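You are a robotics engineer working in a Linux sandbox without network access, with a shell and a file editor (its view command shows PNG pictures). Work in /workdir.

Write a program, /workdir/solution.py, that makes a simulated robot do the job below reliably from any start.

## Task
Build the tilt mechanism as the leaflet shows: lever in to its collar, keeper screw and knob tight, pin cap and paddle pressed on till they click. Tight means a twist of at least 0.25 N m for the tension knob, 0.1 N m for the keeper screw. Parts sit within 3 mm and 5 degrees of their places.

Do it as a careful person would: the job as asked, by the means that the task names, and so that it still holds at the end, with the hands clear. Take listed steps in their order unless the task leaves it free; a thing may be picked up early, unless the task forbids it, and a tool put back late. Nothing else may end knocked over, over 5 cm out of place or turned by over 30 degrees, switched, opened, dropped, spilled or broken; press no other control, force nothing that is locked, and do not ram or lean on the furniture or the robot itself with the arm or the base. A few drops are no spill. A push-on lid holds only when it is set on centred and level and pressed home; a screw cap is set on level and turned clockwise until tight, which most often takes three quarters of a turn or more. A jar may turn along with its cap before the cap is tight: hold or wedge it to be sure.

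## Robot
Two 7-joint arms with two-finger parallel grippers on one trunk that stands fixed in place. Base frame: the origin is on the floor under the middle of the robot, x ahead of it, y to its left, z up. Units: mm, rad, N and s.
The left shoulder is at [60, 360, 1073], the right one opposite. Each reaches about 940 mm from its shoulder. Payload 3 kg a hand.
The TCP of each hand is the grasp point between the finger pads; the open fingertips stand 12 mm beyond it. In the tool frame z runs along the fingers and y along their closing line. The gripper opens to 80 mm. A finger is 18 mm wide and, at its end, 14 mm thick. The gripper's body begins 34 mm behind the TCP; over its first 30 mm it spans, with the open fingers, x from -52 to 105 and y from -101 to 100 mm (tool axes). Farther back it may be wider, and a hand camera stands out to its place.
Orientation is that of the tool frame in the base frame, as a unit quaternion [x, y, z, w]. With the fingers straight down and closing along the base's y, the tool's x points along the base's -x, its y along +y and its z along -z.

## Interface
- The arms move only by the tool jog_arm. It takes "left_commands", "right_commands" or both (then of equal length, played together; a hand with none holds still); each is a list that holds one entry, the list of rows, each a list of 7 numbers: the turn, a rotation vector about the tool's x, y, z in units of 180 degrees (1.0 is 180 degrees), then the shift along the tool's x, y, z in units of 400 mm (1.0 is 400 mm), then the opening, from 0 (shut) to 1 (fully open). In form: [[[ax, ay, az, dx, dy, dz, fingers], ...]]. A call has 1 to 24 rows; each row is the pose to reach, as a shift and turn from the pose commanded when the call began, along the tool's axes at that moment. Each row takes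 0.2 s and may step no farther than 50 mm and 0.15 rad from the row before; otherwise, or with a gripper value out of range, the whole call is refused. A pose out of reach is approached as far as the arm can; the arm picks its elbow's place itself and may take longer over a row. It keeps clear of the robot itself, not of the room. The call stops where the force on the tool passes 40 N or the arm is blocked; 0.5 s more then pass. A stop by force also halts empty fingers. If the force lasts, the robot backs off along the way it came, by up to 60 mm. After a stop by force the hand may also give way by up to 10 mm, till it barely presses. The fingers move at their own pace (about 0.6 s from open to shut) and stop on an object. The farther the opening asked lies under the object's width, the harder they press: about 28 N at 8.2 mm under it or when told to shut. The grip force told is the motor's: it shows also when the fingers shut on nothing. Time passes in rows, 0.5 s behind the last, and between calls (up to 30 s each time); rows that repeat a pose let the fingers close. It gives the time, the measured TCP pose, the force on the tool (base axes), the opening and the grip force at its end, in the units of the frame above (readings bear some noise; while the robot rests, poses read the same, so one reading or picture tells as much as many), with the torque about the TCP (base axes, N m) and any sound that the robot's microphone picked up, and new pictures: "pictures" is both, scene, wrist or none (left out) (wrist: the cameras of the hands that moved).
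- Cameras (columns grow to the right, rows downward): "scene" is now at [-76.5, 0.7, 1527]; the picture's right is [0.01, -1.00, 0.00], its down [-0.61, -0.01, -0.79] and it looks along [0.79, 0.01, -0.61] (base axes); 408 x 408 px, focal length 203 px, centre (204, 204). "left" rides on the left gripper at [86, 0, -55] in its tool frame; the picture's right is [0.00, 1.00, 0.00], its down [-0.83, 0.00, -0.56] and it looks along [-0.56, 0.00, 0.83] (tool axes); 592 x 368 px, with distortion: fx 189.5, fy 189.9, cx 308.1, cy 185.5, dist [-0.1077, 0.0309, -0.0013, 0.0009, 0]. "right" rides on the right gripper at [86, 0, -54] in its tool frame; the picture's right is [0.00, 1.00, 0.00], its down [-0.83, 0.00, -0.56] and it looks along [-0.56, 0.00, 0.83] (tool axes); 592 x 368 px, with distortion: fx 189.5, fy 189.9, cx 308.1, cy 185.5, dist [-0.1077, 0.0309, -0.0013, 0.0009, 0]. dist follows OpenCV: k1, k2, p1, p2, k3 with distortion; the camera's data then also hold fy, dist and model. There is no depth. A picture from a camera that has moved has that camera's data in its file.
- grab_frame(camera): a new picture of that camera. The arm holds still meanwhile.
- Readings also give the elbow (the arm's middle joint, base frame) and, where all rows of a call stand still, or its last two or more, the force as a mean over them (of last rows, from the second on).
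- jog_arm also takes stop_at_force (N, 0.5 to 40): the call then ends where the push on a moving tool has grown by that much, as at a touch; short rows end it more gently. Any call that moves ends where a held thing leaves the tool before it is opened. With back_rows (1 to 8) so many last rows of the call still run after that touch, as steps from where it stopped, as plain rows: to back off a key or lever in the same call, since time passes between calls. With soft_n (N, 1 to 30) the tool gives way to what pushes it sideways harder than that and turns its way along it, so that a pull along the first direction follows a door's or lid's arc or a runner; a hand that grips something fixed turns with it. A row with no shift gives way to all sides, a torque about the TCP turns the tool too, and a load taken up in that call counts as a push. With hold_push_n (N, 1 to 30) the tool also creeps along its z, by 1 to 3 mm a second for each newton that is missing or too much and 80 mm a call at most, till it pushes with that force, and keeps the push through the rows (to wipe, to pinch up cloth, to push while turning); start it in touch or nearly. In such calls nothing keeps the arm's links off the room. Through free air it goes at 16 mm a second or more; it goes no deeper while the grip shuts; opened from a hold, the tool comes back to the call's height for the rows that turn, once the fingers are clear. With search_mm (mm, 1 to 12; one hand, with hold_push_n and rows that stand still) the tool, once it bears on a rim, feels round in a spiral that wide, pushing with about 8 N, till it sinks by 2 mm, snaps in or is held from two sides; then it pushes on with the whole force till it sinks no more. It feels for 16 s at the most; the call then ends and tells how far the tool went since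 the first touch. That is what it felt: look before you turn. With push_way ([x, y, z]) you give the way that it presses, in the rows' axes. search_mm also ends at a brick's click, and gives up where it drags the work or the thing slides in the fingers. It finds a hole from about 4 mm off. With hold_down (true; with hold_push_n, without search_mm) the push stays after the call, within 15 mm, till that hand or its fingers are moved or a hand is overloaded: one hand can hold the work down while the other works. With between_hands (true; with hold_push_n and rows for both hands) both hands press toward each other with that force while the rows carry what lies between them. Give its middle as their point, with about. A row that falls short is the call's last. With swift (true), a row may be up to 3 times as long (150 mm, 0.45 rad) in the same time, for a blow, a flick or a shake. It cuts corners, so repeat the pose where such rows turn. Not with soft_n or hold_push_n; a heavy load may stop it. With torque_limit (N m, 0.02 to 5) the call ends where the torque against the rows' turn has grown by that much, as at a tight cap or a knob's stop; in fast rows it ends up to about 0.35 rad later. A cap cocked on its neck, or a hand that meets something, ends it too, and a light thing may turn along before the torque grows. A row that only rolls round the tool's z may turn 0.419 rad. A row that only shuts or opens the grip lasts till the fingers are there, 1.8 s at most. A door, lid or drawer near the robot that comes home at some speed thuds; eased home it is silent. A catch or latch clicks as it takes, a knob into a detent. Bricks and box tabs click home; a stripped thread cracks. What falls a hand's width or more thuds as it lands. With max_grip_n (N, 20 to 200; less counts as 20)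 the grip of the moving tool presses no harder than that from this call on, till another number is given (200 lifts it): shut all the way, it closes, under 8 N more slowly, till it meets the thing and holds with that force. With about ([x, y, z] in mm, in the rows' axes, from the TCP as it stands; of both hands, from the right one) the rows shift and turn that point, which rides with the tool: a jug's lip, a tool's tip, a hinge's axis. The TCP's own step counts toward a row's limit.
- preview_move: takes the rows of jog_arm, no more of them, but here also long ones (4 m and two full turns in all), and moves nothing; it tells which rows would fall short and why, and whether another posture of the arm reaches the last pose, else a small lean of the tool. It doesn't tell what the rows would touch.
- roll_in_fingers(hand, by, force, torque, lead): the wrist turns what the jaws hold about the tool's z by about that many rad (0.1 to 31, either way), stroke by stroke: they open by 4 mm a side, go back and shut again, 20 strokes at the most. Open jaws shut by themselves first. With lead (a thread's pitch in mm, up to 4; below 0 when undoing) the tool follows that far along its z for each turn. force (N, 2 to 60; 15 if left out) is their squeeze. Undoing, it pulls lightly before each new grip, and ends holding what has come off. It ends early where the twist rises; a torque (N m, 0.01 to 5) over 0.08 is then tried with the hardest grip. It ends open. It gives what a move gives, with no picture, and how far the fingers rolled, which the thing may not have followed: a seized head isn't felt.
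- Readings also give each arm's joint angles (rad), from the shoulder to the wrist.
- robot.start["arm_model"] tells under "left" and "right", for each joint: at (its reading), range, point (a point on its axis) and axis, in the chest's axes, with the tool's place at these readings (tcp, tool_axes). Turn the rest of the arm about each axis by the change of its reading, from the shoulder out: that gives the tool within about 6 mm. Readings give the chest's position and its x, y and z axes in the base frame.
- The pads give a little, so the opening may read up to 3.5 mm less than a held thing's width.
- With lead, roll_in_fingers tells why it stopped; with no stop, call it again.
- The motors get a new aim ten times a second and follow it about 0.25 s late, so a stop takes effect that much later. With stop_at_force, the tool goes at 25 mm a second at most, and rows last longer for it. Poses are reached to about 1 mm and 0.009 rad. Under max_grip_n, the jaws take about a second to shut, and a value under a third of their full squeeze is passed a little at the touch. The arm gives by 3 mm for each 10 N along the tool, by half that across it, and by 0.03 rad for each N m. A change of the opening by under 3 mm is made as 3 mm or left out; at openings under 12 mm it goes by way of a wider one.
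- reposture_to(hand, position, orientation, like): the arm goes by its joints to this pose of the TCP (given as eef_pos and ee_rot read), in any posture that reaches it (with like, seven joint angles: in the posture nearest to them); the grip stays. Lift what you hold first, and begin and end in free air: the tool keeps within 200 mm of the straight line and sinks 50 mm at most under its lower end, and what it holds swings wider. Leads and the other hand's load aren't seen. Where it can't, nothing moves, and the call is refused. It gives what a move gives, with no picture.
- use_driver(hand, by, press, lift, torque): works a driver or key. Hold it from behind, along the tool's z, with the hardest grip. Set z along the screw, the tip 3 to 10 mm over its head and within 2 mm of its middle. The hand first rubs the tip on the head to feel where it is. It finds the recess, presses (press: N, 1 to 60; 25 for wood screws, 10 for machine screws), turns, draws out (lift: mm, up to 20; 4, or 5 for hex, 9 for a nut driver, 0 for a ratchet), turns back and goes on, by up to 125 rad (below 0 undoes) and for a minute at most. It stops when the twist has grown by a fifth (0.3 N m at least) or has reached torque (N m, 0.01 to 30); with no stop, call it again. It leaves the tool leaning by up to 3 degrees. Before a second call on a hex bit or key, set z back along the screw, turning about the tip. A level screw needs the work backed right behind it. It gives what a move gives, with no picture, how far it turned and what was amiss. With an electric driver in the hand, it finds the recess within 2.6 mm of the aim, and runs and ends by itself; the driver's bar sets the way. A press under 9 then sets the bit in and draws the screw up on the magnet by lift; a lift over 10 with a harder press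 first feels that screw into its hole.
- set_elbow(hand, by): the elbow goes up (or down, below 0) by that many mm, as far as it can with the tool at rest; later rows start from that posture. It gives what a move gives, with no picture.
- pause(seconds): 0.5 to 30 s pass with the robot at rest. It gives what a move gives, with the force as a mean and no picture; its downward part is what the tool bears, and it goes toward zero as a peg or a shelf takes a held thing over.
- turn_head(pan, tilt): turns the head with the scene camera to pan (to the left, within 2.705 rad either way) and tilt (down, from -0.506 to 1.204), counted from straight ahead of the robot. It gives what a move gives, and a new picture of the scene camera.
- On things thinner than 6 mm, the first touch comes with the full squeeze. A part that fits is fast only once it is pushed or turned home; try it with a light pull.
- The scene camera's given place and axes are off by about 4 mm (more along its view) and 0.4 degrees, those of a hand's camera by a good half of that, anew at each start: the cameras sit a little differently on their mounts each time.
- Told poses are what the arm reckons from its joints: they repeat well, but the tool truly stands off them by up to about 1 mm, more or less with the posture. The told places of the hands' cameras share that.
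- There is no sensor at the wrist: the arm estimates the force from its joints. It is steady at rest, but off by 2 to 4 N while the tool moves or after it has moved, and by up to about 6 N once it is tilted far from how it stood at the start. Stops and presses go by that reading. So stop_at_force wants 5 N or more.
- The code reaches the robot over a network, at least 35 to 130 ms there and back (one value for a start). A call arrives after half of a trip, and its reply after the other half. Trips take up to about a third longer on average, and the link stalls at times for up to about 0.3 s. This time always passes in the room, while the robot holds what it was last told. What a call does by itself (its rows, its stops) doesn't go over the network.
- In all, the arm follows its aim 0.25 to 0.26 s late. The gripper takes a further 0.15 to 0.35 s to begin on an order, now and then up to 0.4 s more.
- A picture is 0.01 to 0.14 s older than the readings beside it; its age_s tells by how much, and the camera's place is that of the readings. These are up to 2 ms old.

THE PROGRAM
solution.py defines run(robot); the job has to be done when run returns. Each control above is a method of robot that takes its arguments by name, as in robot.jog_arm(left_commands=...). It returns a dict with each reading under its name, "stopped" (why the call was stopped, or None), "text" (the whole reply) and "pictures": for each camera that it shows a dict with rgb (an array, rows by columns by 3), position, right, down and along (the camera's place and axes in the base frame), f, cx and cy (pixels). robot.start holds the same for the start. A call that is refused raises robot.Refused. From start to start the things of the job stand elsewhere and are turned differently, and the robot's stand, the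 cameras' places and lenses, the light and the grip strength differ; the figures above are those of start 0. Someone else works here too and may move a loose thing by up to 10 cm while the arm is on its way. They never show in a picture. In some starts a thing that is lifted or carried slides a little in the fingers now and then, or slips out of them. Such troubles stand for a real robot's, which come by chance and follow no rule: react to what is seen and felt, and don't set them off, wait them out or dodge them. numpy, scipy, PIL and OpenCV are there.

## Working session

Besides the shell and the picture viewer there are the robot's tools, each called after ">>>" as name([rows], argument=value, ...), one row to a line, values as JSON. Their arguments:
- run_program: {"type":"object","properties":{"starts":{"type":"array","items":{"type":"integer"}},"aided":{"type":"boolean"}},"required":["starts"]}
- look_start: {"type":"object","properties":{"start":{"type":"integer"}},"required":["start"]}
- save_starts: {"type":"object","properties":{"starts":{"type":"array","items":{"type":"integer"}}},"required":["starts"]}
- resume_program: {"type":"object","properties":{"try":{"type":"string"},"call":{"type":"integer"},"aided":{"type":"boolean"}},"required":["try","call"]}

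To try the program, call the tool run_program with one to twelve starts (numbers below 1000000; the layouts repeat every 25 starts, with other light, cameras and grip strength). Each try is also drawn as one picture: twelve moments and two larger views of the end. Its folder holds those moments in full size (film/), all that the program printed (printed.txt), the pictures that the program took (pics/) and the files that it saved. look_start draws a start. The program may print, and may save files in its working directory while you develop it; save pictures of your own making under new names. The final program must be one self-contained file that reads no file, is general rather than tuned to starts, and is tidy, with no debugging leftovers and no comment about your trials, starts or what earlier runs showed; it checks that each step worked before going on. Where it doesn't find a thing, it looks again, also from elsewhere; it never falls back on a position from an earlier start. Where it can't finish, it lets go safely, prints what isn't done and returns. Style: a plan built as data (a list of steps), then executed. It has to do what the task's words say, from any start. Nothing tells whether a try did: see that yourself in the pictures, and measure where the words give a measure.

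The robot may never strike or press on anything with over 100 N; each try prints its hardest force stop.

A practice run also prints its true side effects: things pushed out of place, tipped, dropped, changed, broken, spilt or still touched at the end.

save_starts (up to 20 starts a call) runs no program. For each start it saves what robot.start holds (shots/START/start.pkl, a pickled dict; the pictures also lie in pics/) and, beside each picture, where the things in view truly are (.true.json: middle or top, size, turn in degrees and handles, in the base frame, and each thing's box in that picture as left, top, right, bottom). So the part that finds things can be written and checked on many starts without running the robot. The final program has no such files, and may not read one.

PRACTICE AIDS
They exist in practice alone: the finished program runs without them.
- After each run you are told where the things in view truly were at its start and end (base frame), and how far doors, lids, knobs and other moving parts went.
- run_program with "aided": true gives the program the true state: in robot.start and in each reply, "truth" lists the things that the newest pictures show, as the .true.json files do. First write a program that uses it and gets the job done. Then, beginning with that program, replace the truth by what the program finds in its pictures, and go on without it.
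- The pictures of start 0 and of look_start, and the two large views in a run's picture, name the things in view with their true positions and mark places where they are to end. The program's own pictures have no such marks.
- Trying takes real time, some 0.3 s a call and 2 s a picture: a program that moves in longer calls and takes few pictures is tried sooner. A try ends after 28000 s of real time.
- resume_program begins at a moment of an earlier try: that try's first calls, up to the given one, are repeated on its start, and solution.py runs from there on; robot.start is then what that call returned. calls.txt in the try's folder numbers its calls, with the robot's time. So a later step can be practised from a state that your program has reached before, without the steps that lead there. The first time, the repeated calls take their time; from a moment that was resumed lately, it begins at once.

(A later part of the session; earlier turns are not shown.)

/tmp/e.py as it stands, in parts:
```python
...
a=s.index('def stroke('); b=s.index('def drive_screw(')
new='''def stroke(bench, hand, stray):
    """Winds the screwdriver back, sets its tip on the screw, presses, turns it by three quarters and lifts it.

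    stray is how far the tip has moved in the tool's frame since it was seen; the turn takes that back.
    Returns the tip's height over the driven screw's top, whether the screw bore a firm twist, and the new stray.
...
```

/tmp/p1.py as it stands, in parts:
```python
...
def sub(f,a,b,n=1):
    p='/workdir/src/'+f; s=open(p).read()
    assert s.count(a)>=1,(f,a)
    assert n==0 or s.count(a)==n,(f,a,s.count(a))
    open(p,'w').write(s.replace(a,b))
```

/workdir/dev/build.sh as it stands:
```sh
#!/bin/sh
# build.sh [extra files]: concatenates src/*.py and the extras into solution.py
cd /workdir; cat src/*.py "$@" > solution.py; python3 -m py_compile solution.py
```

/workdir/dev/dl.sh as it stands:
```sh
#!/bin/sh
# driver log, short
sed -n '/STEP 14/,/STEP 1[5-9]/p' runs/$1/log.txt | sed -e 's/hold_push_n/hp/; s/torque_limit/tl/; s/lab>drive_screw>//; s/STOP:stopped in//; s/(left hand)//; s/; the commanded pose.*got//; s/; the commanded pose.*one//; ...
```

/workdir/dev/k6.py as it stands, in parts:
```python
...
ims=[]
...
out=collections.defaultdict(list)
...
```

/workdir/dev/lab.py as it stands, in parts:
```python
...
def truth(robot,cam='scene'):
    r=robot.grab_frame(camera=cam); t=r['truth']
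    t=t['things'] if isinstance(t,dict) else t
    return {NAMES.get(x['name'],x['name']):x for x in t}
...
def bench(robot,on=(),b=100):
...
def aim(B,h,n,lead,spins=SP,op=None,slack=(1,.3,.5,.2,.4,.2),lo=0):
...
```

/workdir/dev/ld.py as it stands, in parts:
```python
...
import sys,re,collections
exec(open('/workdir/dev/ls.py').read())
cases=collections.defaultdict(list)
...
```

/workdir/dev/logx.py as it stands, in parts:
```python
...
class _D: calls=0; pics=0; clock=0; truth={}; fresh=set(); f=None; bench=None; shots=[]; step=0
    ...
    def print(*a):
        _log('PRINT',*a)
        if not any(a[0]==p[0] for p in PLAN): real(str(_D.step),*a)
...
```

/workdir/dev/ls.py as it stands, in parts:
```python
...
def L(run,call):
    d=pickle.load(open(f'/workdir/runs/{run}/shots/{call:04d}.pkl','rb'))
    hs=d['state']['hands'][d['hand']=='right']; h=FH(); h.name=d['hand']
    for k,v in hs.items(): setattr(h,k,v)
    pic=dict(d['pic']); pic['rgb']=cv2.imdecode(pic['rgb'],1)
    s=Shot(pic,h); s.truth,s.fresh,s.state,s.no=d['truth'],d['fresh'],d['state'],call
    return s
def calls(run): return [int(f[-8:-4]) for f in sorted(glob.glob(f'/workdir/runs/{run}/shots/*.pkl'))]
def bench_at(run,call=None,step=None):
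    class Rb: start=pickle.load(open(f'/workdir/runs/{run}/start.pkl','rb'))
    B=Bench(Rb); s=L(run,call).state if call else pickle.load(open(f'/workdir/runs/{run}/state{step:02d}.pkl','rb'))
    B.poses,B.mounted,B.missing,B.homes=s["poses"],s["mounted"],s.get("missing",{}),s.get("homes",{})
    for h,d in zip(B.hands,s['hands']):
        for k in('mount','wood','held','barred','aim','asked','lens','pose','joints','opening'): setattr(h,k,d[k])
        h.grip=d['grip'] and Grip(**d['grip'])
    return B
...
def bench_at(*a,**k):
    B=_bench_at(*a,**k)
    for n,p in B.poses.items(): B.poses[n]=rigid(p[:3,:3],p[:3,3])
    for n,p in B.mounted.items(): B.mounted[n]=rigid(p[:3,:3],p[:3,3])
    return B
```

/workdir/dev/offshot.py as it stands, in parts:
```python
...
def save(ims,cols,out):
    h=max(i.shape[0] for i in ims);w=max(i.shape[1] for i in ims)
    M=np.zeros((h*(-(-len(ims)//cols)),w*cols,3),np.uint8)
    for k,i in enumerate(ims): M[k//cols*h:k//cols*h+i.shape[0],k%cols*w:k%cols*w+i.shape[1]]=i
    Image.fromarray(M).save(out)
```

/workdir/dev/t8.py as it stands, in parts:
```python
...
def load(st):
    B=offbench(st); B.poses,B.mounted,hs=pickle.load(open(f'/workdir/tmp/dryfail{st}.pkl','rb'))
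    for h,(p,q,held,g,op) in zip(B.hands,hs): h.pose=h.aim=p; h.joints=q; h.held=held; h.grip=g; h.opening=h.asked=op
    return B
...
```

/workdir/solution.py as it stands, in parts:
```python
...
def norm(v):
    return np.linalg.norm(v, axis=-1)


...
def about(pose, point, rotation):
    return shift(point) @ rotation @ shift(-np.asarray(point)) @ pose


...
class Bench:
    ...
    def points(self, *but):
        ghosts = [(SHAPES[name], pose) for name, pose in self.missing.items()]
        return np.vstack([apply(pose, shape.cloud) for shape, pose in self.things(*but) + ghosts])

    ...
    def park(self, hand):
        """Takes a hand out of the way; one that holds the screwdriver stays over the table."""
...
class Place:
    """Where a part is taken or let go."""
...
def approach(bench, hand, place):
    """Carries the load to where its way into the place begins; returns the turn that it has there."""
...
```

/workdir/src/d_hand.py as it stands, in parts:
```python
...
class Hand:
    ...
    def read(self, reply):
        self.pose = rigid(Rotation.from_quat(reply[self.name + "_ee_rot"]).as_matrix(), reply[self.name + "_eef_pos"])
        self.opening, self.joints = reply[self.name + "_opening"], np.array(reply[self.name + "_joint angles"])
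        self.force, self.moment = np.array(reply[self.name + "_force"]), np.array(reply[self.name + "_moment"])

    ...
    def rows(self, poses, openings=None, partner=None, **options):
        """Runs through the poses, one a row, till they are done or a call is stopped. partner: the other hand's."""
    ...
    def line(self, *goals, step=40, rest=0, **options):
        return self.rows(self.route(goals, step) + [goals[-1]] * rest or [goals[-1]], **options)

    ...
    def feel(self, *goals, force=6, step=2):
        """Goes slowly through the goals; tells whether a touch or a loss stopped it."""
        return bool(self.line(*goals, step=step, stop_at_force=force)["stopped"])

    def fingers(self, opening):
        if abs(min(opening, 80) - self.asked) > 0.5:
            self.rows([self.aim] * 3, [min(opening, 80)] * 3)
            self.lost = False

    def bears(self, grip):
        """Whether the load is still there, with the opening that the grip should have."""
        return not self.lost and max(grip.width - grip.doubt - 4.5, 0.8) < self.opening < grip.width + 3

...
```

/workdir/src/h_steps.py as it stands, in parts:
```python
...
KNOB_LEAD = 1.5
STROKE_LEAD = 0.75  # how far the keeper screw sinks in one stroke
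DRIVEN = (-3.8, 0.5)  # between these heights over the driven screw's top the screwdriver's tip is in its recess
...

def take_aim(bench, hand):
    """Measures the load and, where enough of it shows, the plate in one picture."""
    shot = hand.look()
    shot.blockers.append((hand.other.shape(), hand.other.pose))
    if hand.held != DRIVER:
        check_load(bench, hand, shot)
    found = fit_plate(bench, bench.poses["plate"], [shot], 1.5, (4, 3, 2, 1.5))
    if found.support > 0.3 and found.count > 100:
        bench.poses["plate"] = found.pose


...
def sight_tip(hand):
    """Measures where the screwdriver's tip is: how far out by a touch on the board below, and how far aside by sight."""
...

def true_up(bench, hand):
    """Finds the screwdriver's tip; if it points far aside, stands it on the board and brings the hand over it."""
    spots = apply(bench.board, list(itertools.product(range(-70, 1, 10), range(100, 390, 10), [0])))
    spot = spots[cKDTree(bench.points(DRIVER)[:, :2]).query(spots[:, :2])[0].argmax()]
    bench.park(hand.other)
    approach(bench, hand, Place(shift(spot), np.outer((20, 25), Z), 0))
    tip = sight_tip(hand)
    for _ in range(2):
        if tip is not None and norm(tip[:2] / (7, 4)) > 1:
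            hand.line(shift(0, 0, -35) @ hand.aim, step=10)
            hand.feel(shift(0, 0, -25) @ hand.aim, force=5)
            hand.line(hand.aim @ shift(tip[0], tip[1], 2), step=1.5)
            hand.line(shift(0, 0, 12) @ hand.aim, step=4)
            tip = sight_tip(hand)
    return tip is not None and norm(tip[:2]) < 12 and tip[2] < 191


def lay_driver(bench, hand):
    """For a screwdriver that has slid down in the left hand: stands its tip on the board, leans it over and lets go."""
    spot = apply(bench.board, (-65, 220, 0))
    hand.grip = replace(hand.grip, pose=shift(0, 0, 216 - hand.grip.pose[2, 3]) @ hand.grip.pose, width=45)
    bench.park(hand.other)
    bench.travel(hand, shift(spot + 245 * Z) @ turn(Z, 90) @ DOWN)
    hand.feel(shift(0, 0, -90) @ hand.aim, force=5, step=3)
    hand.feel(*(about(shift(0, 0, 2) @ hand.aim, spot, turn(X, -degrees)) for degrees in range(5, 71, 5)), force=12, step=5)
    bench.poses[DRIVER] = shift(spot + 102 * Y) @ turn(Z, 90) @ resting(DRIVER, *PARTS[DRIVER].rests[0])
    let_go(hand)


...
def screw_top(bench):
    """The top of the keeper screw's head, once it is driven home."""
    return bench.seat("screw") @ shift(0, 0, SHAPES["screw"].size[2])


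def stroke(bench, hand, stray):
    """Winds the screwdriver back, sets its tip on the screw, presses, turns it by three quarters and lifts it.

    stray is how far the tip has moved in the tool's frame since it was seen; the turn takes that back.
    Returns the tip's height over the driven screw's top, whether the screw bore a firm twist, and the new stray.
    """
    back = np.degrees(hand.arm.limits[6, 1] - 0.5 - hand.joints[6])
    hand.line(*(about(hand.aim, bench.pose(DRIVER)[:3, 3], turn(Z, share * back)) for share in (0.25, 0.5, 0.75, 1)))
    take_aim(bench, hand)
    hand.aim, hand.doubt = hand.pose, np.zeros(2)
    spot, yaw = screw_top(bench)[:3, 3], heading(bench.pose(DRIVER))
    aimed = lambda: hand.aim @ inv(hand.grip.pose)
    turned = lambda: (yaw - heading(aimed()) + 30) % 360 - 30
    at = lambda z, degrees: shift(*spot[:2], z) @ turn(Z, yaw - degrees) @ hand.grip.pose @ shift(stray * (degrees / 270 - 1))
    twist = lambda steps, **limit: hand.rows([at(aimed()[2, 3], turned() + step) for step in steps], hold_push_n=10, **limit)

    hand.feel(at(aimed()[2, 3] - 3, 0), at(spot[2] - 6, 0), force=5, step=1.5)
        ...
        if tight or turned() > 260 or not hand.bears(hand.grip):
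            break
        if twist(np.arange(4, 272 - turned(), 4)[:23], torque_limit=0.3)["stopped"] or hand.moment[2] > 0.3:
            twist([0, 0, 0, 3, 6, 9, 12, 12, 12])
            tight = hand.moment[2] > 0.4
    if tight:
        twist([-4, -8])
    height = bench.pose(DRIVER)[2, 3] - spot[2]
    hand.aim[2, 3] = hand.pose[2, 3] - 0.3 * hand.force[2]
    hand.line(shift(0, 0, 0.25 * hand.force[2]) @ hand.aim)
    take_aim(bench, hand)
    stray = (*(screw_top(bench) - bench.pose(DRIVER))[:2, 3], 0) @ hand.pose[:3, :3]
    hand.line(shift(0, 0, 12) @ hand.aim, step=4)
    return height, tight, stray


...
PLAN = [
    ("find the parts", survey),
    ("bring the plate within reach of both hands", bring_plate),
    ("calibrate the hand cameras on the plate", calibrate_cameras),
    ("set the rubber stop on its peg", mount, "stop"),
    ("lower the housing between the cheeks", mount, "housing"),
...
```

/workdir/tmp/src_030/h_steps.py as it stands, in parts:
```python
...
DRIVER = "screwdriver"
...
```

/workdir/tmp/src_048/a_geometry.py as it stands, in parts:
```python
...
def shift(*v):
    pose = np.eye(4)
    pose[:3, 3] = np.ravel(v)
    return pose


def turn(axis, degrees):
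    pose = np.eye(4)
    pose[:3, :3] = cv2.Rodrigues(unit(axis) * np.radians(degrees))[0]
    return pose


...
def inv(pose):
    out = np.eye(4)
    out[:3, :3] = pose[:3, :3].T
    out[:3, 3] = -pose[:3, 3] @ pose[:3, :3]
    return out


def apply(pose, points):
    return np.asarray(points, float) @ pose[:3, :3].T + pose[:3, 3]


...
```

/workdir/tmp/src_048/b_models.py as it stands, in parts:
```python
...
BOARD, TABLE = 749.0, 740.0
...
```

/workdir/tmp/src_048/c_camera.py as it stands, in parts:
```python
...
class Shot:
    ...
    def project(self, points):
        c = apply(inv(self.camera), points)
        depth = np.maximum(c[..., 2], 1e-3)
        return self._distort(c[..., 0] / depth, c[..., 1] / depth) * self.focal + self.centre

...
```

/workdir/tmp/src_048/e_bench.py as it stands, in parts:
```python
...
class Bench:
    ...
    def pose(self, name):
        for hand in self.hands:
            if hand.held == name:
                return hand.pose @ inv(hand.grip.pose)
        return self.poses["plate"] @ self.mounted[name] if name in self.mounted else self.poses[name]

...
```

```bash
cd /workdir; grep -a "STROKE\|TIP" runs/054_start52/log.txt | cut -c1-120; dev/dl.sh 054_start52 200 | tail -32 | grep -v "FIT\|LOOK" | cut -c1-150; grep -a "hold_push" runs/054_start52/log.txt | sed 's/.* M \([-0-9.]*\) .*/\1/' | tr '\n' ' '
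```

```text
 415  948.0   TIP [-3.8, 1.8, 185.8] op 28.4
 427  982.4   STROKE height 3.2 False stray [-2.8, -3.0] screw [630.0, 121.0, 810.0] -102.0 op 28.4
 438 1017.5   STROKE height 5.4 False stray [-2.0, -3.1] screw [631.0, 121.0, 809.0] -13.0 op 28.4
 445 1033.3   TIP [-2.2, 0.0, 185.9] op 28.4
 457 1068.5   STROKE height 5.3 False stray [-2.5, -2.9] screw [631.0, 121.0, 808.0] 75.0 op 28.4
 468 1100.4   STROKE height 7.1 False stray [-1.9, -2.3] screw [631.0, 121.0, 807.0] 163.0 op 28.4
 475 1115.9   TIP [-1.5, -1.8, 189.0] op 28.4
 487 1147.5   STROKE height -0.2 False stray [-2.1, -2.4] screw [631.0, 121.0, 807.0] -109.0 op 28.4
 495 1161.3   STROKE height 3.2 False stray [-2.5, -2.7] screw [631.0, 121.0, 807.0] -110.0 op 19.4
 475 1115.9   TIP [-1.5, -1.8, 189.0] op 28.4
 476 1119.9 l jog_ {left: 15} p [629.9, 120.5, 1041.8] z [-0.0, 0.01, -1.0] F [-2.2, -0.7, -0.7] op 28.4   approach>travel>follow
 477 1121.1 l jog_ {left: 1, saf: np.float64(12.688727331454075)} p [630.8, 120.6, 1026.8] z [-0.0, 0.01, -1.0] F [-1.2, -1.5, -1.6] op 28.4   approac
 478 1124.0 l jog_ {left: 12} p [630.7, 119.8, 1026.7] z [-0.01, -0.0, -1.0] F [-1.7, -0.5, -0.6] op 28.4   turn_down>stroke>stroke
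 480 1129.0 l jog_ {left: 23, saf: 5} p [630.8, 120.6, 1001.3] z [-0.01, -0.0, -1.0] F [-1.3, -1.5, 0.1] op 28.4  row 22 : touch  turn_down>stroke>str
 481 1130.2 l jog_ {left: 3, hp: 10} p [630.9, 120.9, 1001.2] z [-0.01, -0.0, -1.0] F [-2.9, -0.9, 10.2] M 0.22 op 28.4   turn_down>stroke>stroke
 482 1135.3 l jog_ {left: 23, hp: 10, tl: 0.3} p [630.7, 119.8, 1001.1] z [0.0, 0.0, -1.0] F [-1.5, 0.6, 9.1] M 0.18 op 28.4   turn_down>stroke>stroke
 483 1140.5 l jog_ {left: 23, hp: 10, tl: 0.3} p [630.6, 119.6, 1000.6] z [0.01, -0.01, -1.0] F [-2.3, -0.7, 10.9] M 0.01 op 28.4   turn_down>stroke>s
 484 1145.5 l jog_ {left: 22, hp: 10, tl: 0.3} p [630.7, 119.2, 1000.1] z [0.0, -0.02, -1.0] F [-1.5, -0.8, 6.7] M 0.26 op 28.4   turn_down>stroke>str
 485 1146.2 l jog_ {left: 1} p [630.5, 119.2, 1000.1] z [0.01, -0.01, -1.0] F [-1.0, -0.4, 4.8] op 28.4   turn_down>stroke>stroke
 487 1147.5 l jog_ {left: 3} p [629.8, 120.8, 1008.0] z [-0.0, -0.01, -1.0] F [-2.1, -0.2, -2.3] op 28.4   turn_down>stroke>stroke
 487 1147.5   STROKE height -0.2 False stray [-2.1, -2.4] screw [631.0, 121.0, 807.0] -109.0 op 28.4
 488 1152.9 l jog_ {left: 24} p [628.4, 120.4, 1008.2] z [-0.0, 0.01, -1.0] F [-2.0, 0.5, -1.4] op 19.4   turn_down>stroke>stroke
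 489 1155.8 l jog_ {left: 12} p [629.1, 120.1, 1008.9] z [-0.01, -0.01, -1.0] F [-1.3, 0.9, -0.7] op 19.4   turn_down>stroke>stroke
 491 1158.1 l jog_ {left: 11, saf: 5} p [627.2, 120.2, 1003.2] z [-0.01, -0.0, -1.0] F [-0.8, 0.6, 0.0] op 19.4  row 8 : touch  turn_down>stroke>strok
 492 1159.2 l jog_ {left: 3, hp: 10} p [627.5, 119.3, 1003.5] z [-0.01, -0.0, -1.0] F [-1.9, 0.6, 9.7] M 0.23 op 19.4   turn_down>stroke>stroke
 493 1160.0 l jog_ {left: 1} p [627.5, 119.4, 1003.4] z [-0.01, -0.0, -1.0] F [-1.2, 0.5, 6.4] op 19.4   turn_down>stroke>stroke
 495 1161.3 l jog_ {left: 3} p [627.4, 119.5, 1012.0] z [-0.01, -0.01, -1.0] F [-1.3, -0.1, -1.6] op 19.4   turn_down>stroke>stroke
 495 1161.3   STROKE height 3.2 False stray [-2.5, -2.7] screw [631.0, 121.0, 807.0] -110.0 op 19.4
 495 1161.3 TROUBLE the screwdriver has left the fingers turn_down
 495 1161.3 PRINT   trouble: the screwdriver has left the fingers
 496 1161.3 PRINT {'name': 'keeper screw', 'centre': [631.0, 121.0, 807.0], 'size': [11.0, 11.0, 16.0], 'yaw': -110.0, 'tilt': 0, 'foot_top_z': [799.0
 496 1161.3 END cpu 5
0.20 -0.03 0.12 0.21 0.35 -0.03 -0.06 -0.13 0.33 -0.03 -0.01 0.12 0.18 0.15 -0.07 0.18 0.22 0.18 0.01 0.26 0.23 
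```

```bash
cd /workdir; cp runs/048_start52/start.pkl runs/054_start52/; cat > /tmp/v.py <<'E'
exec(open('/workdir/dev/ls.py').read())
run=sys.argv[1]; ims=[]
for c in calls(run):
    s=L(run,c); h=s.state['hands'][0]; G=h['grip']['pose']; tip=inv(G)[:3,3]; B=bench_at(run,c)
    t=s.truth['screwdriver']; print(c,tip.round(1),'centre in tool',apply(inv(s.tool),t['centre']).round(1),'tip pic',(h['pose']@inv(G))[:3,3].round(1),'aim',(h['aim']@inv(G))[:3,3].round(1))
    p=s.project(apply(s.tool,np.array([[0,0,185.]])))[0].astype(int); k=6
    im=cv2.resize(np.uint8(s.rgb[p[1]-18:p[1]+42,p[0]-16:p[0]+16]),None,fx=k,fy=k,interpolation=cv2.INTER_CUBIC)
    q=((s.project(apply(s.tool,tip[None]))[0]-p+(16,18)+.5)*k).astype(int); cv2.drawMarker(im,tuple(map(int,q)),(0,255,0),cv2.MARKER_CROSS,9)
    cv2.putText(im,str(c),(2,14),0,.5,(255,255,0)); ims.append(im)
ims+=[ims[0]*0]*16
Image.fromarray(np.vstack([np.hstack(ims[:8]),np.hstack(ims[8:16])])).save('/tmp/a.png')
E
OMP_NUM_THREADS=1 python3 /tmp/v.py 054_start52; grep -a "grasp" runs/048_start52/printed.txt | head -2; python3 - <<'E'
import pickle
for r in ('048_start52','048_start40'):
    s=pickle.load(open(f'/workdir/runs/{r}/start.pkl','rb')); print({k:v for k,v in s.items() if 'grasp' in k or 'grip' in k})
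E
```

```text
415 [ -4.8   2.5 184.3] centre in tool [-1.  -2.9 83.5] tip pic [735.4 330.4 795.1] aim [735.  329.6 795.4]
419 [ -3.8   1.8 185.8] centre in tool [-1.2 -3.7 84.2] tip pic [629.5 121.6 837.3] aim [630.4 121.2 837.4]
426 [ -3.8   1.8 185.8] centre in tool [-3.1 -4.6 83.6] tip pic [631.1 117.2 814.8] aim [630.3 120.6 814. ]
430 [ -3.8   1.8 185.8] centre in tool [-2.1 -4.1 83. ] tip pic [634.3 120.9 824.1] aim [633.1 120.8 824.8]
437 [ -3.8   1.8 185.8] centre in tool [-0.8 -4.1 84. ] tip pic [630.  117.2 817.2] aim [630.3 120.6 816.1]
445 [ -3.8   1.8 185.8] centre in tool [-0.8 -3.8 83.6] tip pic [733.8 329.  793.7] aim [734.2 329.7 793.9]
449 [ -2.3   0.  185.9] centre in tool [-0.5 -4.5 87.2] tip pic [629.9 121.6 837.3] aim [630.2 121.2 837.3]
456 [ -2.3   0.  185.9] centre in tool [-2.1 -4.9 86.6] tip pic [630.8 117.3 816.7] aim [630.1 120.7 816.3]
460 [ -2.3   0.  185.9] centre in tool [-2.  -4.8 86.5] tip pic [632.7 117.4 825.6] aim [632.1 118.1 826.7]
467 [ -2.3   0.  185.9] centre in tool [-0.9 -4.7 86.6] tip pic [630.4 117.7 818.7] aim [630.2 120.7 818.1]
475 [ -2.3   0.  185.9] centre in tool [ 0.1 -4.2 86.5] tip pic [732.6 330.3 796.6] aim [733.9 329.7 796.9]
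479 [ -1.5  -1.7 189. ] centre in tool [-0.2 -4.8 86.7] tip pic [630.4 120.3 837.7] aim [630.3 119.7 837.5]
486 [ -1.5  -1.7 189. ] centre in tool [-1.2 -5.8 86.3] tip pic [631.1 117.9 811.4] aim [630.2 120.7 810.8]
490 [ -1.5  -1.7 189. ] centre in tool [-0.8 -4.1 92.8] tip pic [629.2 119.3 819.8] aim [629.1 119.9 820.9]
494 [ -1.5  -1.7 189. ] centre in tool [-0.5 -3.9 92.3] tip pic [627.2 120.  814.3] aim [627.7 119.8 814. ]
496 [ -1.5  -1.7 189. ] centre in tool [-1.2 -3.8 93. ] tip pic [627.2 118.7 823. ] aim [627.6 119.7 824.9]
{'left_grasp_force': 0.0, 'right_grasp_force': 0.1}
{'left_grasp_force': 0.0, 'right_grasp_force': 0.0}
```

View /tmp/a.png

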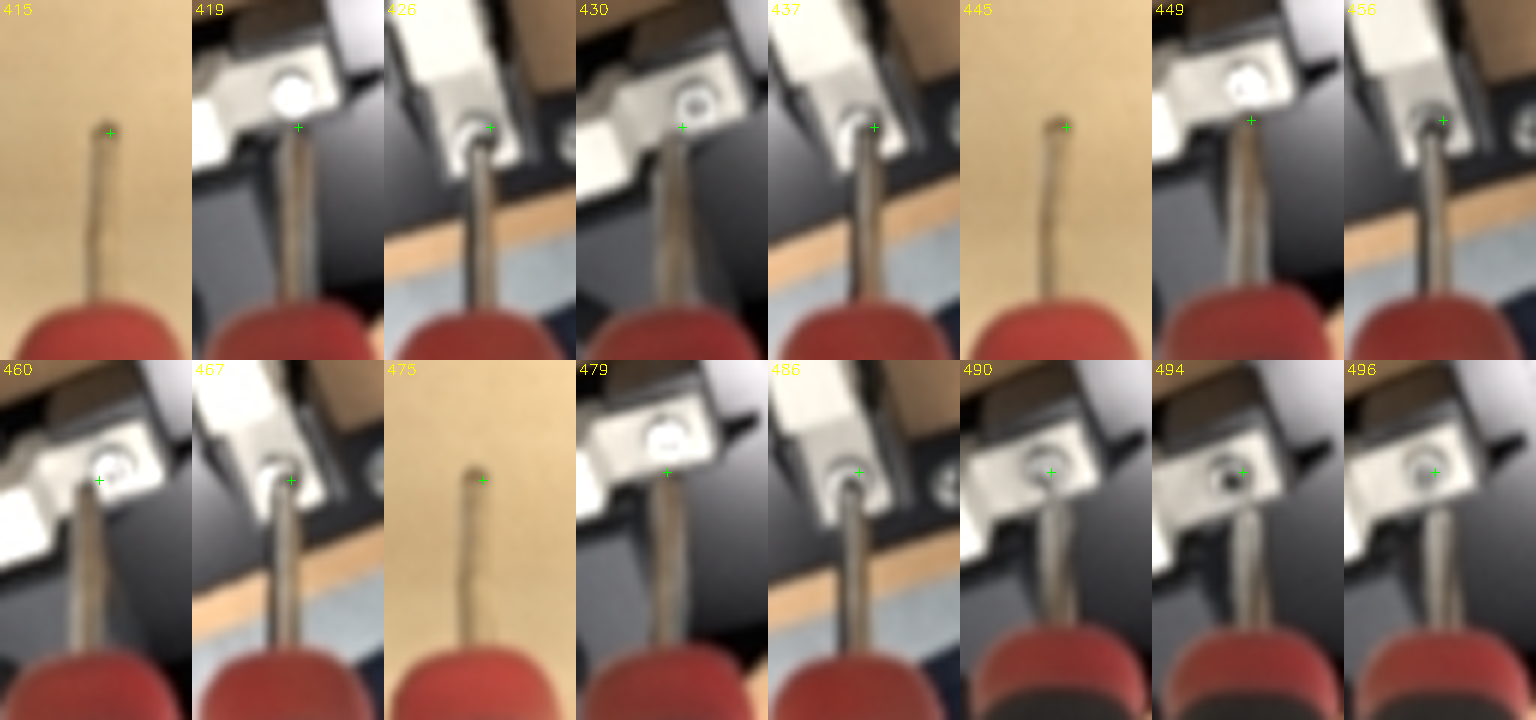

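```bash
cd /workdir
cat > dev/lab_push.py <<'E'
def lab(bench):
    h=bench.left
    true_up(bench,h)
    for goal in (177,165):
        h.line(shift(0,0,-35)@h.aim,step=10)
        h.feel(shift(0,0,-25)@h.aim,force=5)
        z0=h.pose[2,3]
        r=h.rows([h.aim]*6,max_grip_n=20); print('grip',r['left_grasp_force'],h.opening)
        for k in range(12):
            r=h.rows([shift(0,0,-d)@h.aim for d in (1,2,2,2)])
            print('push',k,'len %.1f'%(h.pose[2,3]-BOARD),'F',h.force.round(1),h.opening,r['stopped'])
            if h.force[2]>33 or h.pose[2,3]-BOARD<goal or r['stopped']: break
        r=h.rows([h.aim]*4,max_grip_n=200); print('grip',r['left_grasp_force'],h.opening)
        h.aim[2,3]=h.pose[2,3]-.3*h.force[2]
        h.line(shift(0,0,25)@h.aim,step=4)
        print(sight_tip(h))
    raise SystemExit
PLAN[14] = ('lab', lab)
E
sh dev/build.sh dev/logx.py dev/lab_push.py
```

```text
(no output)
```

>>> resume_program(try="048_start52", call=410, aided=true)

```text
start 52: the program ran to its end; ended at 976 s after 25 calls; force stops 0; side effects: tilt driver is still touched; picture: runs/055_start52/film.png
truly, at the start (base frame, mm): mechanism plate middle [798.0, 141.0, 790.0], turned -89.0 degrees; rubber stop middle [837.0, 315.0, 756.0], turned -48.0 degrees; rocker housing middle [701.0, 299.0, 787.0], turned -89.0 degrees; pivot pin middle [630.0, 419.0, 763.0], turned -179.0 degrees; tension spring middle [845.0, 413.0, 769.0], turned -106.0 degrees; spring sleeve middle [703.0, 543.0, 767.0], turned -46.0 degrees; spring washer middle [759.0, 425.0, 758.0], turned -89.0 degrees; height lever middle [632.0, -92.0, 763.0], turned -179.0 degrees; lever keeper middle [740.0, 9.0, 769.0], turned -149.0 degrees; short gas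 lift middle [694.0, -141.0, 777.0], turned 1.0 degrees; pin cap middle [732.0, -282.0, 757.0], turned 96.0 degrees; tension knob middle [788.0, 497.0, 770.0], turned -55.0 degrees; keeper screw middle [614.0, -334.0, 753.0], turned 26.0 degrees; height paddle middle [775.0, -149.0, 757.0], turned 95.0 degrees; cross screwdriver middle [847.0, -149.0, 764.0], turned -89.0 degrees; mechanism parts board middle [769.0, 100.0, 757.0], turned -89.0 degrees
truly, at the end (base frame, mm): mechanism plate middle [712.0, 153.0, 790.0], turned -99.0 degrees; rocker housing middle [727.0, 152.0, 808.0], turned -99.0 degrees; pivot pin middle [718.0, 155.0, 791.0], turned -9.0 degrees; tension spring middle [776.0, 143.0, 794.0], turned -130.0 degrees; spring sleeve middle [776.0, 142.0, 792.0], turned 125.0 degrees; spring washer middle [776.0, 144.0, 816.0], turned -159.0 degrees; height lever middle [656.0, 93.0, 799.0], turned 168.0 degrees; lever keeper middle [647.0, 118.0, 808.0], turned -98.0 degrees; short gas lift middle [693.0, -141.0, 777.0], turned 1.0 degrees; pin cap middle [711.0, 111.0, 791.0], turned -8.0 degrees; tension knob middle [776.0, 143.0, 840.0], turned -100.0 degrees; keeper screw middle [630.0, 121.0, 810.0], turned 171.0 degrees; height paddle middle [775.0, -149.0, 757.0], turned 89.0 degrees; cross screwdriver middle [734.0, 325.0, 897.0], turned -105.0 degrees; mechanism parts board middle [769.0, 100.0, 757.0], turned -89.0 degrees; blue work t-shirt middle [922.0, 677.0, 784.0], its own corners (two of the hem, then the upper outer ends) [[930.0, 583.0, 743.0], [904.0, 687.0, 742.0], [1048.0, 596.0, 752.0], [863.0, 608.0, 741.0]], the middle of its top edge [954.0, 786.0, 744.0], 12% lying open
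14 grip 19.3 28.8
14 push 0 len 190.6 F [-1.8 -0.1  4.4] 28.8 None
14 push 1 len 190.5 F [-1.2 -0.2  7.5] 28.8 None
14 push 2 len 190.1 F [-0.6  0.4 11.4] 28.8 None
14 push 3 len 190.1 F [-0.7  0.2 12.2] 28.8 None
14 push 4 len 190.0 F [-1.4 -0.1 15.4] 28.8 None
14 push 5 len 189.2 F [-1.4 -0.5 16.7] 28.8 None
14 push 6 len 188.1 F [-0.8 -0.1 17.2] 28.8 None
14 push 7 len 187.2 F [-0.8  1.  19.5] 28.8 None
14 push 8 len 186.7 F [-0.1  0.4 21.9] 28.8 None
14 push 9 len 186.0 F [-0.3  0.5 24.4] 28.8 None
14 push 10 len 186.0 F [-0.2  0.7 26.5] 28.8 None
14 push 11 len 186.0 F [-0.4 -0.1 29.5] 28.8 None
14 grip 29.7 28.4
CRASH 
    action(bench, *arguments)
    ~~~~~~^^^^^^^^^^^^^^^^^^^
  File "solution.py", line 2492, in lab
    print(sight_tip(h))
    ~~~~~^^^^^^^^^^^^^^
  File "solution.py", line 2468, in print
    if not any(a[0]==p[0] for p in PLAN): real(str(_D.step),*a)
           ~~~^^^^^^^^^^^^^^^^^^^^^^^^^^
ValueError: The truth value of an array with more than one element is ambiguous. Use a.any() or a.all()
```

```bash
cd /workdir; grep -a "TIP" runs/055_start52/log.txt; dev/dl.sh 055_start52 200 | grep -v "PRINT\|FIT" | head -32 | cut -c1-125; sed -i 's/if not any(a\[0\]==p\[0\] for p in PLAN)/if not any(str(a[0])==p[0] for p in PLAN)/' dev/logx.py
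```

```text
 415  948.0   TIP [-4.0, 1.5, 185.8] op 28.4
 435  975.7   TIP [-0.5, 0.8, 185.6] op 28.4
 410    0.0 ==== STEP 14 lab cpu 1
 411  940.6 l jog_ {left: 4, saf: np.float64(12.068503626573163)} p [665.9, 198.2, 1024.5] z [-0.01, -0.0, -1.0] F [-2.0, -1.
 412  942.9 l jog_ {left: 9} p [734.5, 329.3, 959.5] z [-0.02, -0.01, -1.0] F [-1.3, -0.6, -1.6] op 28.4   lab>true_up>approa
 413  946.4 l jog_ {left: 24, saf: 5} p [734.8, 329.6, 934.8] z [-0.03, -0.01, -1.0] F [-1.7, -0.9, 0.2] op 28.4  row 14 : to
 414  948.0 l jog_ {left: 5} p [734.3, 329.8, 980.0] z [-0.03, -0.01, -1.0] F [0.3, -0.7, -1.2] op 28.4   lab>true_up>sight_t
 415  948.0 l LOOK lab>true_up>sight_tip
 415  948.0   TIP [-4.0, 1.5, 185.8] op 28.4
 416  949.4 l jog_ {left: 4} p [734.7, 329.4, 945.2] z [-0.03, -0.01, -1.0] F [-1.8, -0.5, -0.8] op 28.4   lab
 417  951.1 l jog_ {left: 13, saf: 5} p [735.2, 329.6, 939.6] z [-0.03, -0.01, -1.0] F [-1.5, -0.4, 0.0] op 28.4  row 6 : tou
 418  952.9 l jog_ {left: 6, max_grip_n: 20} p [735.2, 329.6, 939.6] z [-0.03, -0.01, -1.0] F [-1.8, -0.5, 0.1] op 28.8   lab
 419  954.2 l jog_ {left: 4} p [735.1, 329.5, 939.6] z [-0.02, -0.01, -1.0] F [-1.8, -0.1, 4.4] op 28.8   lab
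 420  955.6 l jog_ {left: 4} p [735.1, 329.4, 939.5] z [-0.02, -0.01, -1.0] F [-1.2, -0.2, 7.5] op 28.8   lab
 421  957.0 l jog_ {left: 4} p [736.0, 329.4, 939.1] z [-0.02, -0.01, -1.0] F [-0.6, 0.4, 11.4] op 28.8   lab
 422  958.3 l jog_ {left: 4} p [736.4, 329.3, 939.1] z [-0.02, -0.01, -1.0] F [-0.7, 0.2, 12.2] op 28.8   lab
 423  959.7 l jog_ {left: 4} p [736.2, 329.0, 939.0] z [-0.02, -0.01, -1.0] F [-1.4, -0.1, 15.4] op 28.8   lab
 424  961.0 l jog_ {left: 4} p [737.3, 329.0, 938.2] z [-0.01, -0.01, -1.0] F [-1.4, -0.5, 16.7] op 28.8   lab
 425  962.4 l jog_ {left: 4} p [737.5, 329.5, 937.1] z [-0.01, -0.01, -1.0] F [-0.8, -0.1, 17.2] op 28.8   lab
 426  963.8 l jog_ {left: 4} p [737.8, 328.7, 936.2] z [-0.01, -0.01, -1.0] F [-0.8, 1.0, 19.5] op 28.8   lab
 427  965.1 l jog_ {left: 4} p [738.1, 329.0, 935.7] z [-0.01, -0.01, -1.0] F [-0.1, 0.4, 21.9] op 28.8   lab
 428  966.5 l jog_ {left: 4} p [738.4, 328.4, 935.0] z [-0.01, -0.01, -1.0] F [-0.3, 0.5, 24.4] op 28.8   lab
 429  967.8 l jog_ {left: 4} p [739.2, 329.1, 935.0] z [-0.01, -0.01, -1.0] F [-0.2, 0.7, 26.5] op 28.8   lab
 430  969.2 l jog_ {left: 4} p [739.1, 328.9, 935.0] z [-0.01, -0.01, -1.0] F [-0.4, -0.1, 29.5] op 28.8   lab
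 431  970.6 l jog_ {left: 4, max_grip_n: 200} p [739.1, 329.2, 935.0] z [-0.01, -0.02, -1.0] F [-0.2, 0.4, 29.9] op 28.4   la
 432  972.5 l jog_ {left: 7} p [736.0, 329.0, 940.5] z [-0.02, -0.02, -1.0] F [-1.4, -1.6, -1.6] op 28.4   lab
 433  974.1 l jog_ {left: 24, saf: 5} p [736.1, 329.0, 934.6] z [-0.02, -0.02, -1.0] F [-0.9, 1.1, 0.8] op 28.4  row 5 : touc
 434  975.7 l jog_ {left: 5} p [735.9, 329.5, 980.7] z [-0.02, -0.02, -1.0] F [-1.8, -0.7, -1.3] op 28.4   lab>sight_tip
 435  975.7 l LOOK lab>sight_tip
 435  975.7   TIP [-0.5, 0.8, 185.6] op 28.4
 435  975.7 CRASH Traceback (most recent call last):
  File "solution.py", line 2472, in run
    try: _run(robot)
         ~~~~^^^^^^^
```

```bash
cd /workdir; ls runs/005_start19/pics | sed -n '/^12[5-9]\|^130/p' | grep png; python3 - <<'E'
from PIL import Image
import glob
fs=[f for f in sorted(glob.glob('/workdir/runs/005_start19/pics/*.png')) if f.split('/')[-1][:3] in ('125','127','129','130')]
ims=[Image.open(f).convert('RGB').crop((150,40,450,340)).resize((600,600),Image.BICUBIC) for f in fs]
W=Image.new('RGB',(1200,1200))
for i,m in enumerate(ims[:4]): W.paste(m,(600*(i%2),600*(i//2)))
W.save('/tmp/a.png')
E
```

```text
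125_right.png
127_right.png
130_right.png
```

View /tmp/a.png

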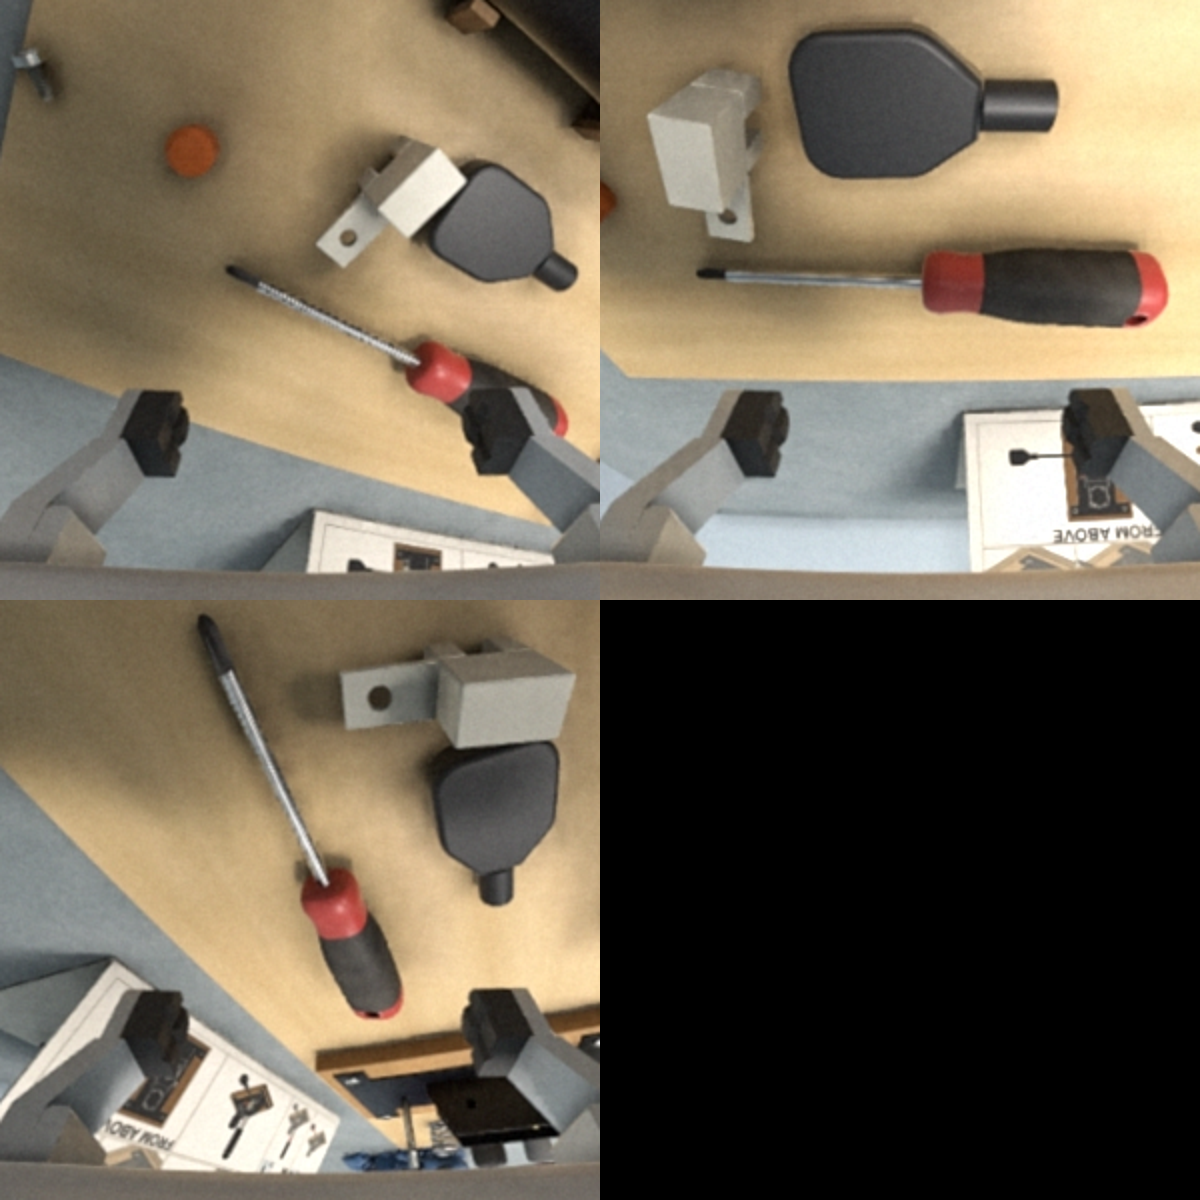

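```bash
cd /workdir; cat > dev/lab_push.py <<'E'
def lab(bench):
    h=bench.left
    true_up(bench,h)
    for push,amp in ((20,6),(28,6),(28,10)):
        h.line(shift(0,0,-35)@h.aim,step=10)
        h.feel(shift(0,0,-25)@h.aim,force=5)
        print('len %.1f'%(h.pose[2,3]-BOARD))
        r=h.rows([h.aim]*6,max_grip_n=20,hold_push_n=push)
        for k in range(2):
            r=h.rows([h.aim@turn(Y,amp*np.sin(t)) for t in np.linspace(0,6*np.pi,25)[1:]],hold_push_n=push)
            print('push',push,amp,'len %.1f'%(h.pose[2,3]-BOARD),'p',h.pose[:3,3].round(1),'F',h.force.round(1),h.opening,r['stopped'])
        h.aim[2,3]=h.pose[2,3]-.3*h.force[2]
        h.line(shift(0,0,.2*h.force[2])@h.aim,rest=3,max_grip_n=200)
        h.line(shift(0,0,25)@h.aim,step=4)
        print(sight_tip(h),h.opening)
    raise SystemExit
PLAN[14] = ('lab', lab)
E
sh dev/build.sh dev/logx.py dev/lab_push.py
```

```text
(no output)
```

>>> resume_program(try="048_start52", call=410, aided=true)

```text
start 52: the program ran to its end; ended at 1024 s after 35 calls; force stops 0; side effects: none; picture: runs/056_start52/film.png
truly, at the start (base frame, mm): mechanism plate middle [798.0, 141.0, 790.0], turned -89.0 degrees; rubber stop middle [837.0, 315.0, 756.0], turned -48.0 degrees; rocker housing middle [701.0, 299.0, 787.0], turned -89.0 degrees; pivot pin middle [630.0, 419.0, 763.0], turned -179.0 degrees; tension spring middle [845.0, 413.0, 769.0], turned -106.0 degrees; spring sleeve middle [703.0, 543.0, 767.0], turned -46.0 degrees; spring washer middle [759.0, 425.0, 758.0], turned -89.0 degrees; height lever middle [632.0, -92.0, 763.0], turned -179.0 degrees; lever keeper middle [740.0, 9.0, 769.0], turned -149.0 degrees; short gas lift middle [694.0, -141.0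, 777.0], turned 1.0 degrees; pin cap middle [732.0, -282.0, 757.0], turned 96.0 degrees; tension knob middle [788.0, 497.0, 770.0], turned -55.0 degrees; keeper screw middle [614.0, -334.0, 753.0], turned 26.0 degrees; height paddle middle [775.0, -149.0, 757.0], turned 95.0 degrees; cross screwdriver middle [847.0, -149.0, 764.0], turned -89.0 degrees; mechanism parts board middle [769.0, 100.0, 757.0], turned -89.0 degrees
truly, at the end (base frame, mm): mechanism plate middle [712.0, 153.0, 790.0], turned -99.0 degrees; rocker housing middle [727.0, 152.0, 808.0], turned -99.0 degrees; pivot pin middle [718.0, 155.0, 791.0], turned -9.0 degrees; tension spring middle [776.0, 143.0, 794.0], turned -130.0 degrees; spring sleeve middle [776.0, 142.0, 792.0], turned 125.0 degrees; spring washer middle [776.0, 144.0, 816.0], turned -159.0 degrees; height lever middle [656.0, 93.0, 799.0], turned 168.0 degrees; lever keeper middle [647.0, 118.0, 808.0], turned -98.0 degrees; short gas lift middle [693.0, -141.0, 777.0], turned 1.0 degrees; pin cap middle [711.0, 111.0, 791.0], turned -8.0 degrees; tension knob middle [776.0, 143.0, 840.0], turned -100.0 degrees; keeper screw middle [630.0, 121.0, 810.0], turned 171.0 degrees; height paddle middle [775.0, -149.0, 757.0], turned 89.0 degrees; cross screwdriver middle [651.0, 447.0, 764.0], turned -98.0 degrees; mechanism parts board middle [769.0, 100.0, 757.0], turned -89.0 degrees; blue work t-shirt middle [922.0, 677.0, 784.0], its own corners (two of the hem, then the upper outer ends) [[930.0, 583.0, 743.0], [904.0, 687.0, 742.0], [1048.0, 596.0, 752.0], [863.0, 608.0, 741.0]], the middle of its top edge [954.0, 786.0, 744.0], 12% lying open
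14 len 186.0
14 push 20 6 len 181.1 p [737.2 328.4 930.1] F [-1.4  0.3 17.2] 29.2 None
14 push 20 6 len 174.4 p [737.2 328.8 923.4] F [-0.1  0.4 15.8] 29.2 None
14 [ -0.5    1.75 174.2 ] 29.2
14 len 174.1
14 push 28 6 len 174.0 p [737.6 327.8 923. ] F [-0.1 -1.4 26.7] 29.5 None
14 push 28 6 len 174.1 p [737.2 328.  923.1] F [-0.3 -0.6 24.4] 29.5 None
14 [  0.75   2.25 174.  ] 29.2
14 len 174.2
14 push 28 10 len 168.7 p [736.2 328.3 917.7] F [ 4.   0.1 21.6] 29.2 None
14 push 28 10 len 164.9 p [735.3 328.9 913.9] F [-0.7 -0.8 -0.2] 0.0 stopped in row 21 (left hand): the held thing left the tool; the commanded pose is now the measured one
14 None 0.0
until
```

```bash
cd /workdir
cat > /tmp/e.py <<'E'
exec(open('/tmp/p1.py').read())
s=open('/workdir/src/h_steps.py').read()
a=s.index('def true_up('); b=s.index('def lay_driver(')
new='''def reseat(hand, tip):
    """Stands the screwdriver on its tip and brings the hand over it; with a soft grip, rocks the hand down the handle."""
    hand.line(shift(0, 0, -35) @ hand.aim, step=10)
    hand.feel(shift(0, 0, -25) @ hand.aim, force=5)
    hand.line(hand.aim @ shift(tip[0], tip[1], 2), step=1.5)
    for _ in range(6):
        if tip[2] > SLID_OUT and hand.pose[2, 3] - BOARD > SLID_OUT - 4 and hand.bears(hand.grip):
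            hand.rows([hand.aim @ turn(Y, 6 * np.sin(k * np.pi / 4)) for k in range(1, 17)], hold_push_n=20, max_grip_n=20)
    hand.ease(0.8, rest=3, max_grip_n=200)
    hand.line(shift(0, 0, 12) @ hand.aim, step=4)


def true_up(bench, hand):
    """Finds the screwdriver's tip over a free spot, and reseats it if it points far aside or has slid out."""
    spots = apply(bench.board, list(itertools.product(range(-70, 1, 10), range(100, 390, 10), [0])))
    spot = spots[cKDTree(bench.points(DRIVER)[:, :2]).query(spots[:, :2])[0].argmax()]
    bench.park(hand.other)
    approach(bench, hand, Place(shift(spot), np.outer((20, 25), Z), 0))
    tip = sight_tip(hand)
    for _ in range(2):
        if tip is not None and (norm(tip[:2] / (7, 4)) > 1 or tip[2] > SLID_OUT):
            reseat(hand, tip)
            tip = sight_tip(hand)
    return tip is not None and norm(tip[:2]) < 12 and tip[2] < SLID_OUT + 6


'''
open('/workdir/src/h_steps.py','w').write(s[:a]+new+s[b:])
sub('h_steps.py',"STROKE_LEAD = 0.75","SLID_OUT = 182.5  # the screwdriver's tip should be no farther from the left hand's grasp point\nSTROKE_LEAD = 0.75")
sub('h_steps.py','''    hand.line(*(about(hand.aim, bench.pose(DRIVER)[:3, 3], turn(Z, share * back)) for share in (0.25, 0.5, 0.75, 1)))
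''','''    shares = np.r_[np.linspace(0, 1, int(abs(back) / 18) + 2)[1:], 1]
    hand.rows([about(hand.aim, bench.pose(DRIVER)[:3, 3], turn(Z, share * back)) for share in shares], swift=True)
''')
sub('h_steps.py','''    hand.aim[2, 3] = hand.pose[2, 3] - 0.3 * hand.force[2]
    hand.line(shift(0, 0, 0.25 * hand.force[2]) @ hand.aim)
    take_aim(bench, hand)
    stray = (*(screw_top(bench) - bench.pose(DRIVER))[:2, 3], 0) @ hand.pose[:3, :3]
    hand.line(shift(0, 0, 12) @ hand.aim, step=4)
''','''    take_aim(bench, hand)
    stray = 0.6 * np.r_[(screw_top(bench) - bench.pose(DRIVER))[:2, 3], 0] @ hand.pose[:3, :3]  # the rest springs back
    hand.ease(1, 12)
''')
sub('h_steps.py',"""    hand.ease(0.8, rest=3, max_grip_n=200)
    hand.line(shift(0, 0, 12) @ hand.aim, step=4)
""","""    hand.rows([hand.aim] * 3, max_grip_n=200)
    hand.rise(12)
""")
sub('h_steps.py',"hand.ease(1, 12)","hand.rise(12)")
sub('d_hand.py','''    def fingers(self, opening):''','''    def rise(self, height):
        """Lifts the tool after a downward push, under which the arm has given."""
        self.aim = shift(0, 0, (self.pose - self.aim)[2, 3] - 0.3 * self.force[2]) @ self.aim
        self.line(shift(0, 0, height + 0.3 * self.force[2]) @ self.aim, step=4)

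    def fingers(self, opening):''')
E
python3 /tmp/e.py; sh dev/build.sh dev/logx.py; python3 -c "import ast;ast.parse(open('solution.py').read())"
```

```text
(no output)
```

>>> resume_program(try="048_start52", call=410, aided=true)

```text
start 52: the program ran to its end; ended at 1431 s after 212 calls; force stops 0; side effects: none; picture: runs/057_start52/film.png
truly, at the start (base frame, mm): mechanism plate middle [798.0, 141.0, 790.0], turned -89.0 degrees; rubber stop middle [837.0, 315.0, 756.0], turned -48.0 degrees; rocker housing middle [701.0, 299.0, 787.0], turned -89.0 degrees; pivot pin middle [630.0, 419.0, 763.0], turned -179.0 degrees; tension spring middle [845.0, 413.0, 769.0], turned -106.0 degrees; spring sleeve middle [703.0, 543.0, 767.0], turned -46.0 degrees; spring washer middle [759.0, 425.0, 758.0], turned -89.0 degrees; height lever middle [632.0, -92.0, 763.0], turned -179.0 degrees; lever keeper middle [740.0, 9.0, 769.0], turned -149.0 degrees; short gas lift middle [694.0, -141.0, 777.0], turned 1.0 degrees; pin cap middle [732.0, -282.0, 757.0], turned 96.0 degrees; tension knob middle [788.0, 497.0, 770.0], turned -55.0 degrees; keeper screw middle [614.0, -334.0, 753.0], turned 26.0 degrees; height paddle middle [775.0, -149.0, 757.0], turned 95.0 degrees; cross screwdriver middle [847.0, -149.0, 764.0], turned -89.0 degrees; mechanism parts board middle [769.0, 100.0, 757.0], turned -89.0 degrees
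truly, at the end (base frame, mm): mechanism plate middle [712.0, 153.0, 790.0], turned -99.0 degrees; rocker housing middle [727.0, 151.0, 808.0], turned -99.0 degrees; tension spring middle [776.0, 143.0, 794.0], turned -130.0 degrees; spring sleeve middle [776.0, 142.0, 792.0], turned 125.0 degrees; spring washer middle [776.0, 144.0, 816.0], turned -159.0 degrees; height lever middle [656.0, 93.0, 799.0], turned 167.0 degrees; lever keeper middle [647.0, 118.0, 808.0], turned -100.0 degrees; short gas lift middle [692.0, 157.0, 921.0], turned -2.0 degrees; pin cap middle [712.0, 111.0, 791.0], turned -8.0 degrees; tension knob middle [776.0, 143.0, 840.0], turned -100.0 degrees; keeper screw middle [631.0, 120.0, 804.0], turned 153.0 degrees; height paddle middle [636.0, -33.0, 797.0], turned 70.0 degrees
18 The tilt mechanism is built.
```

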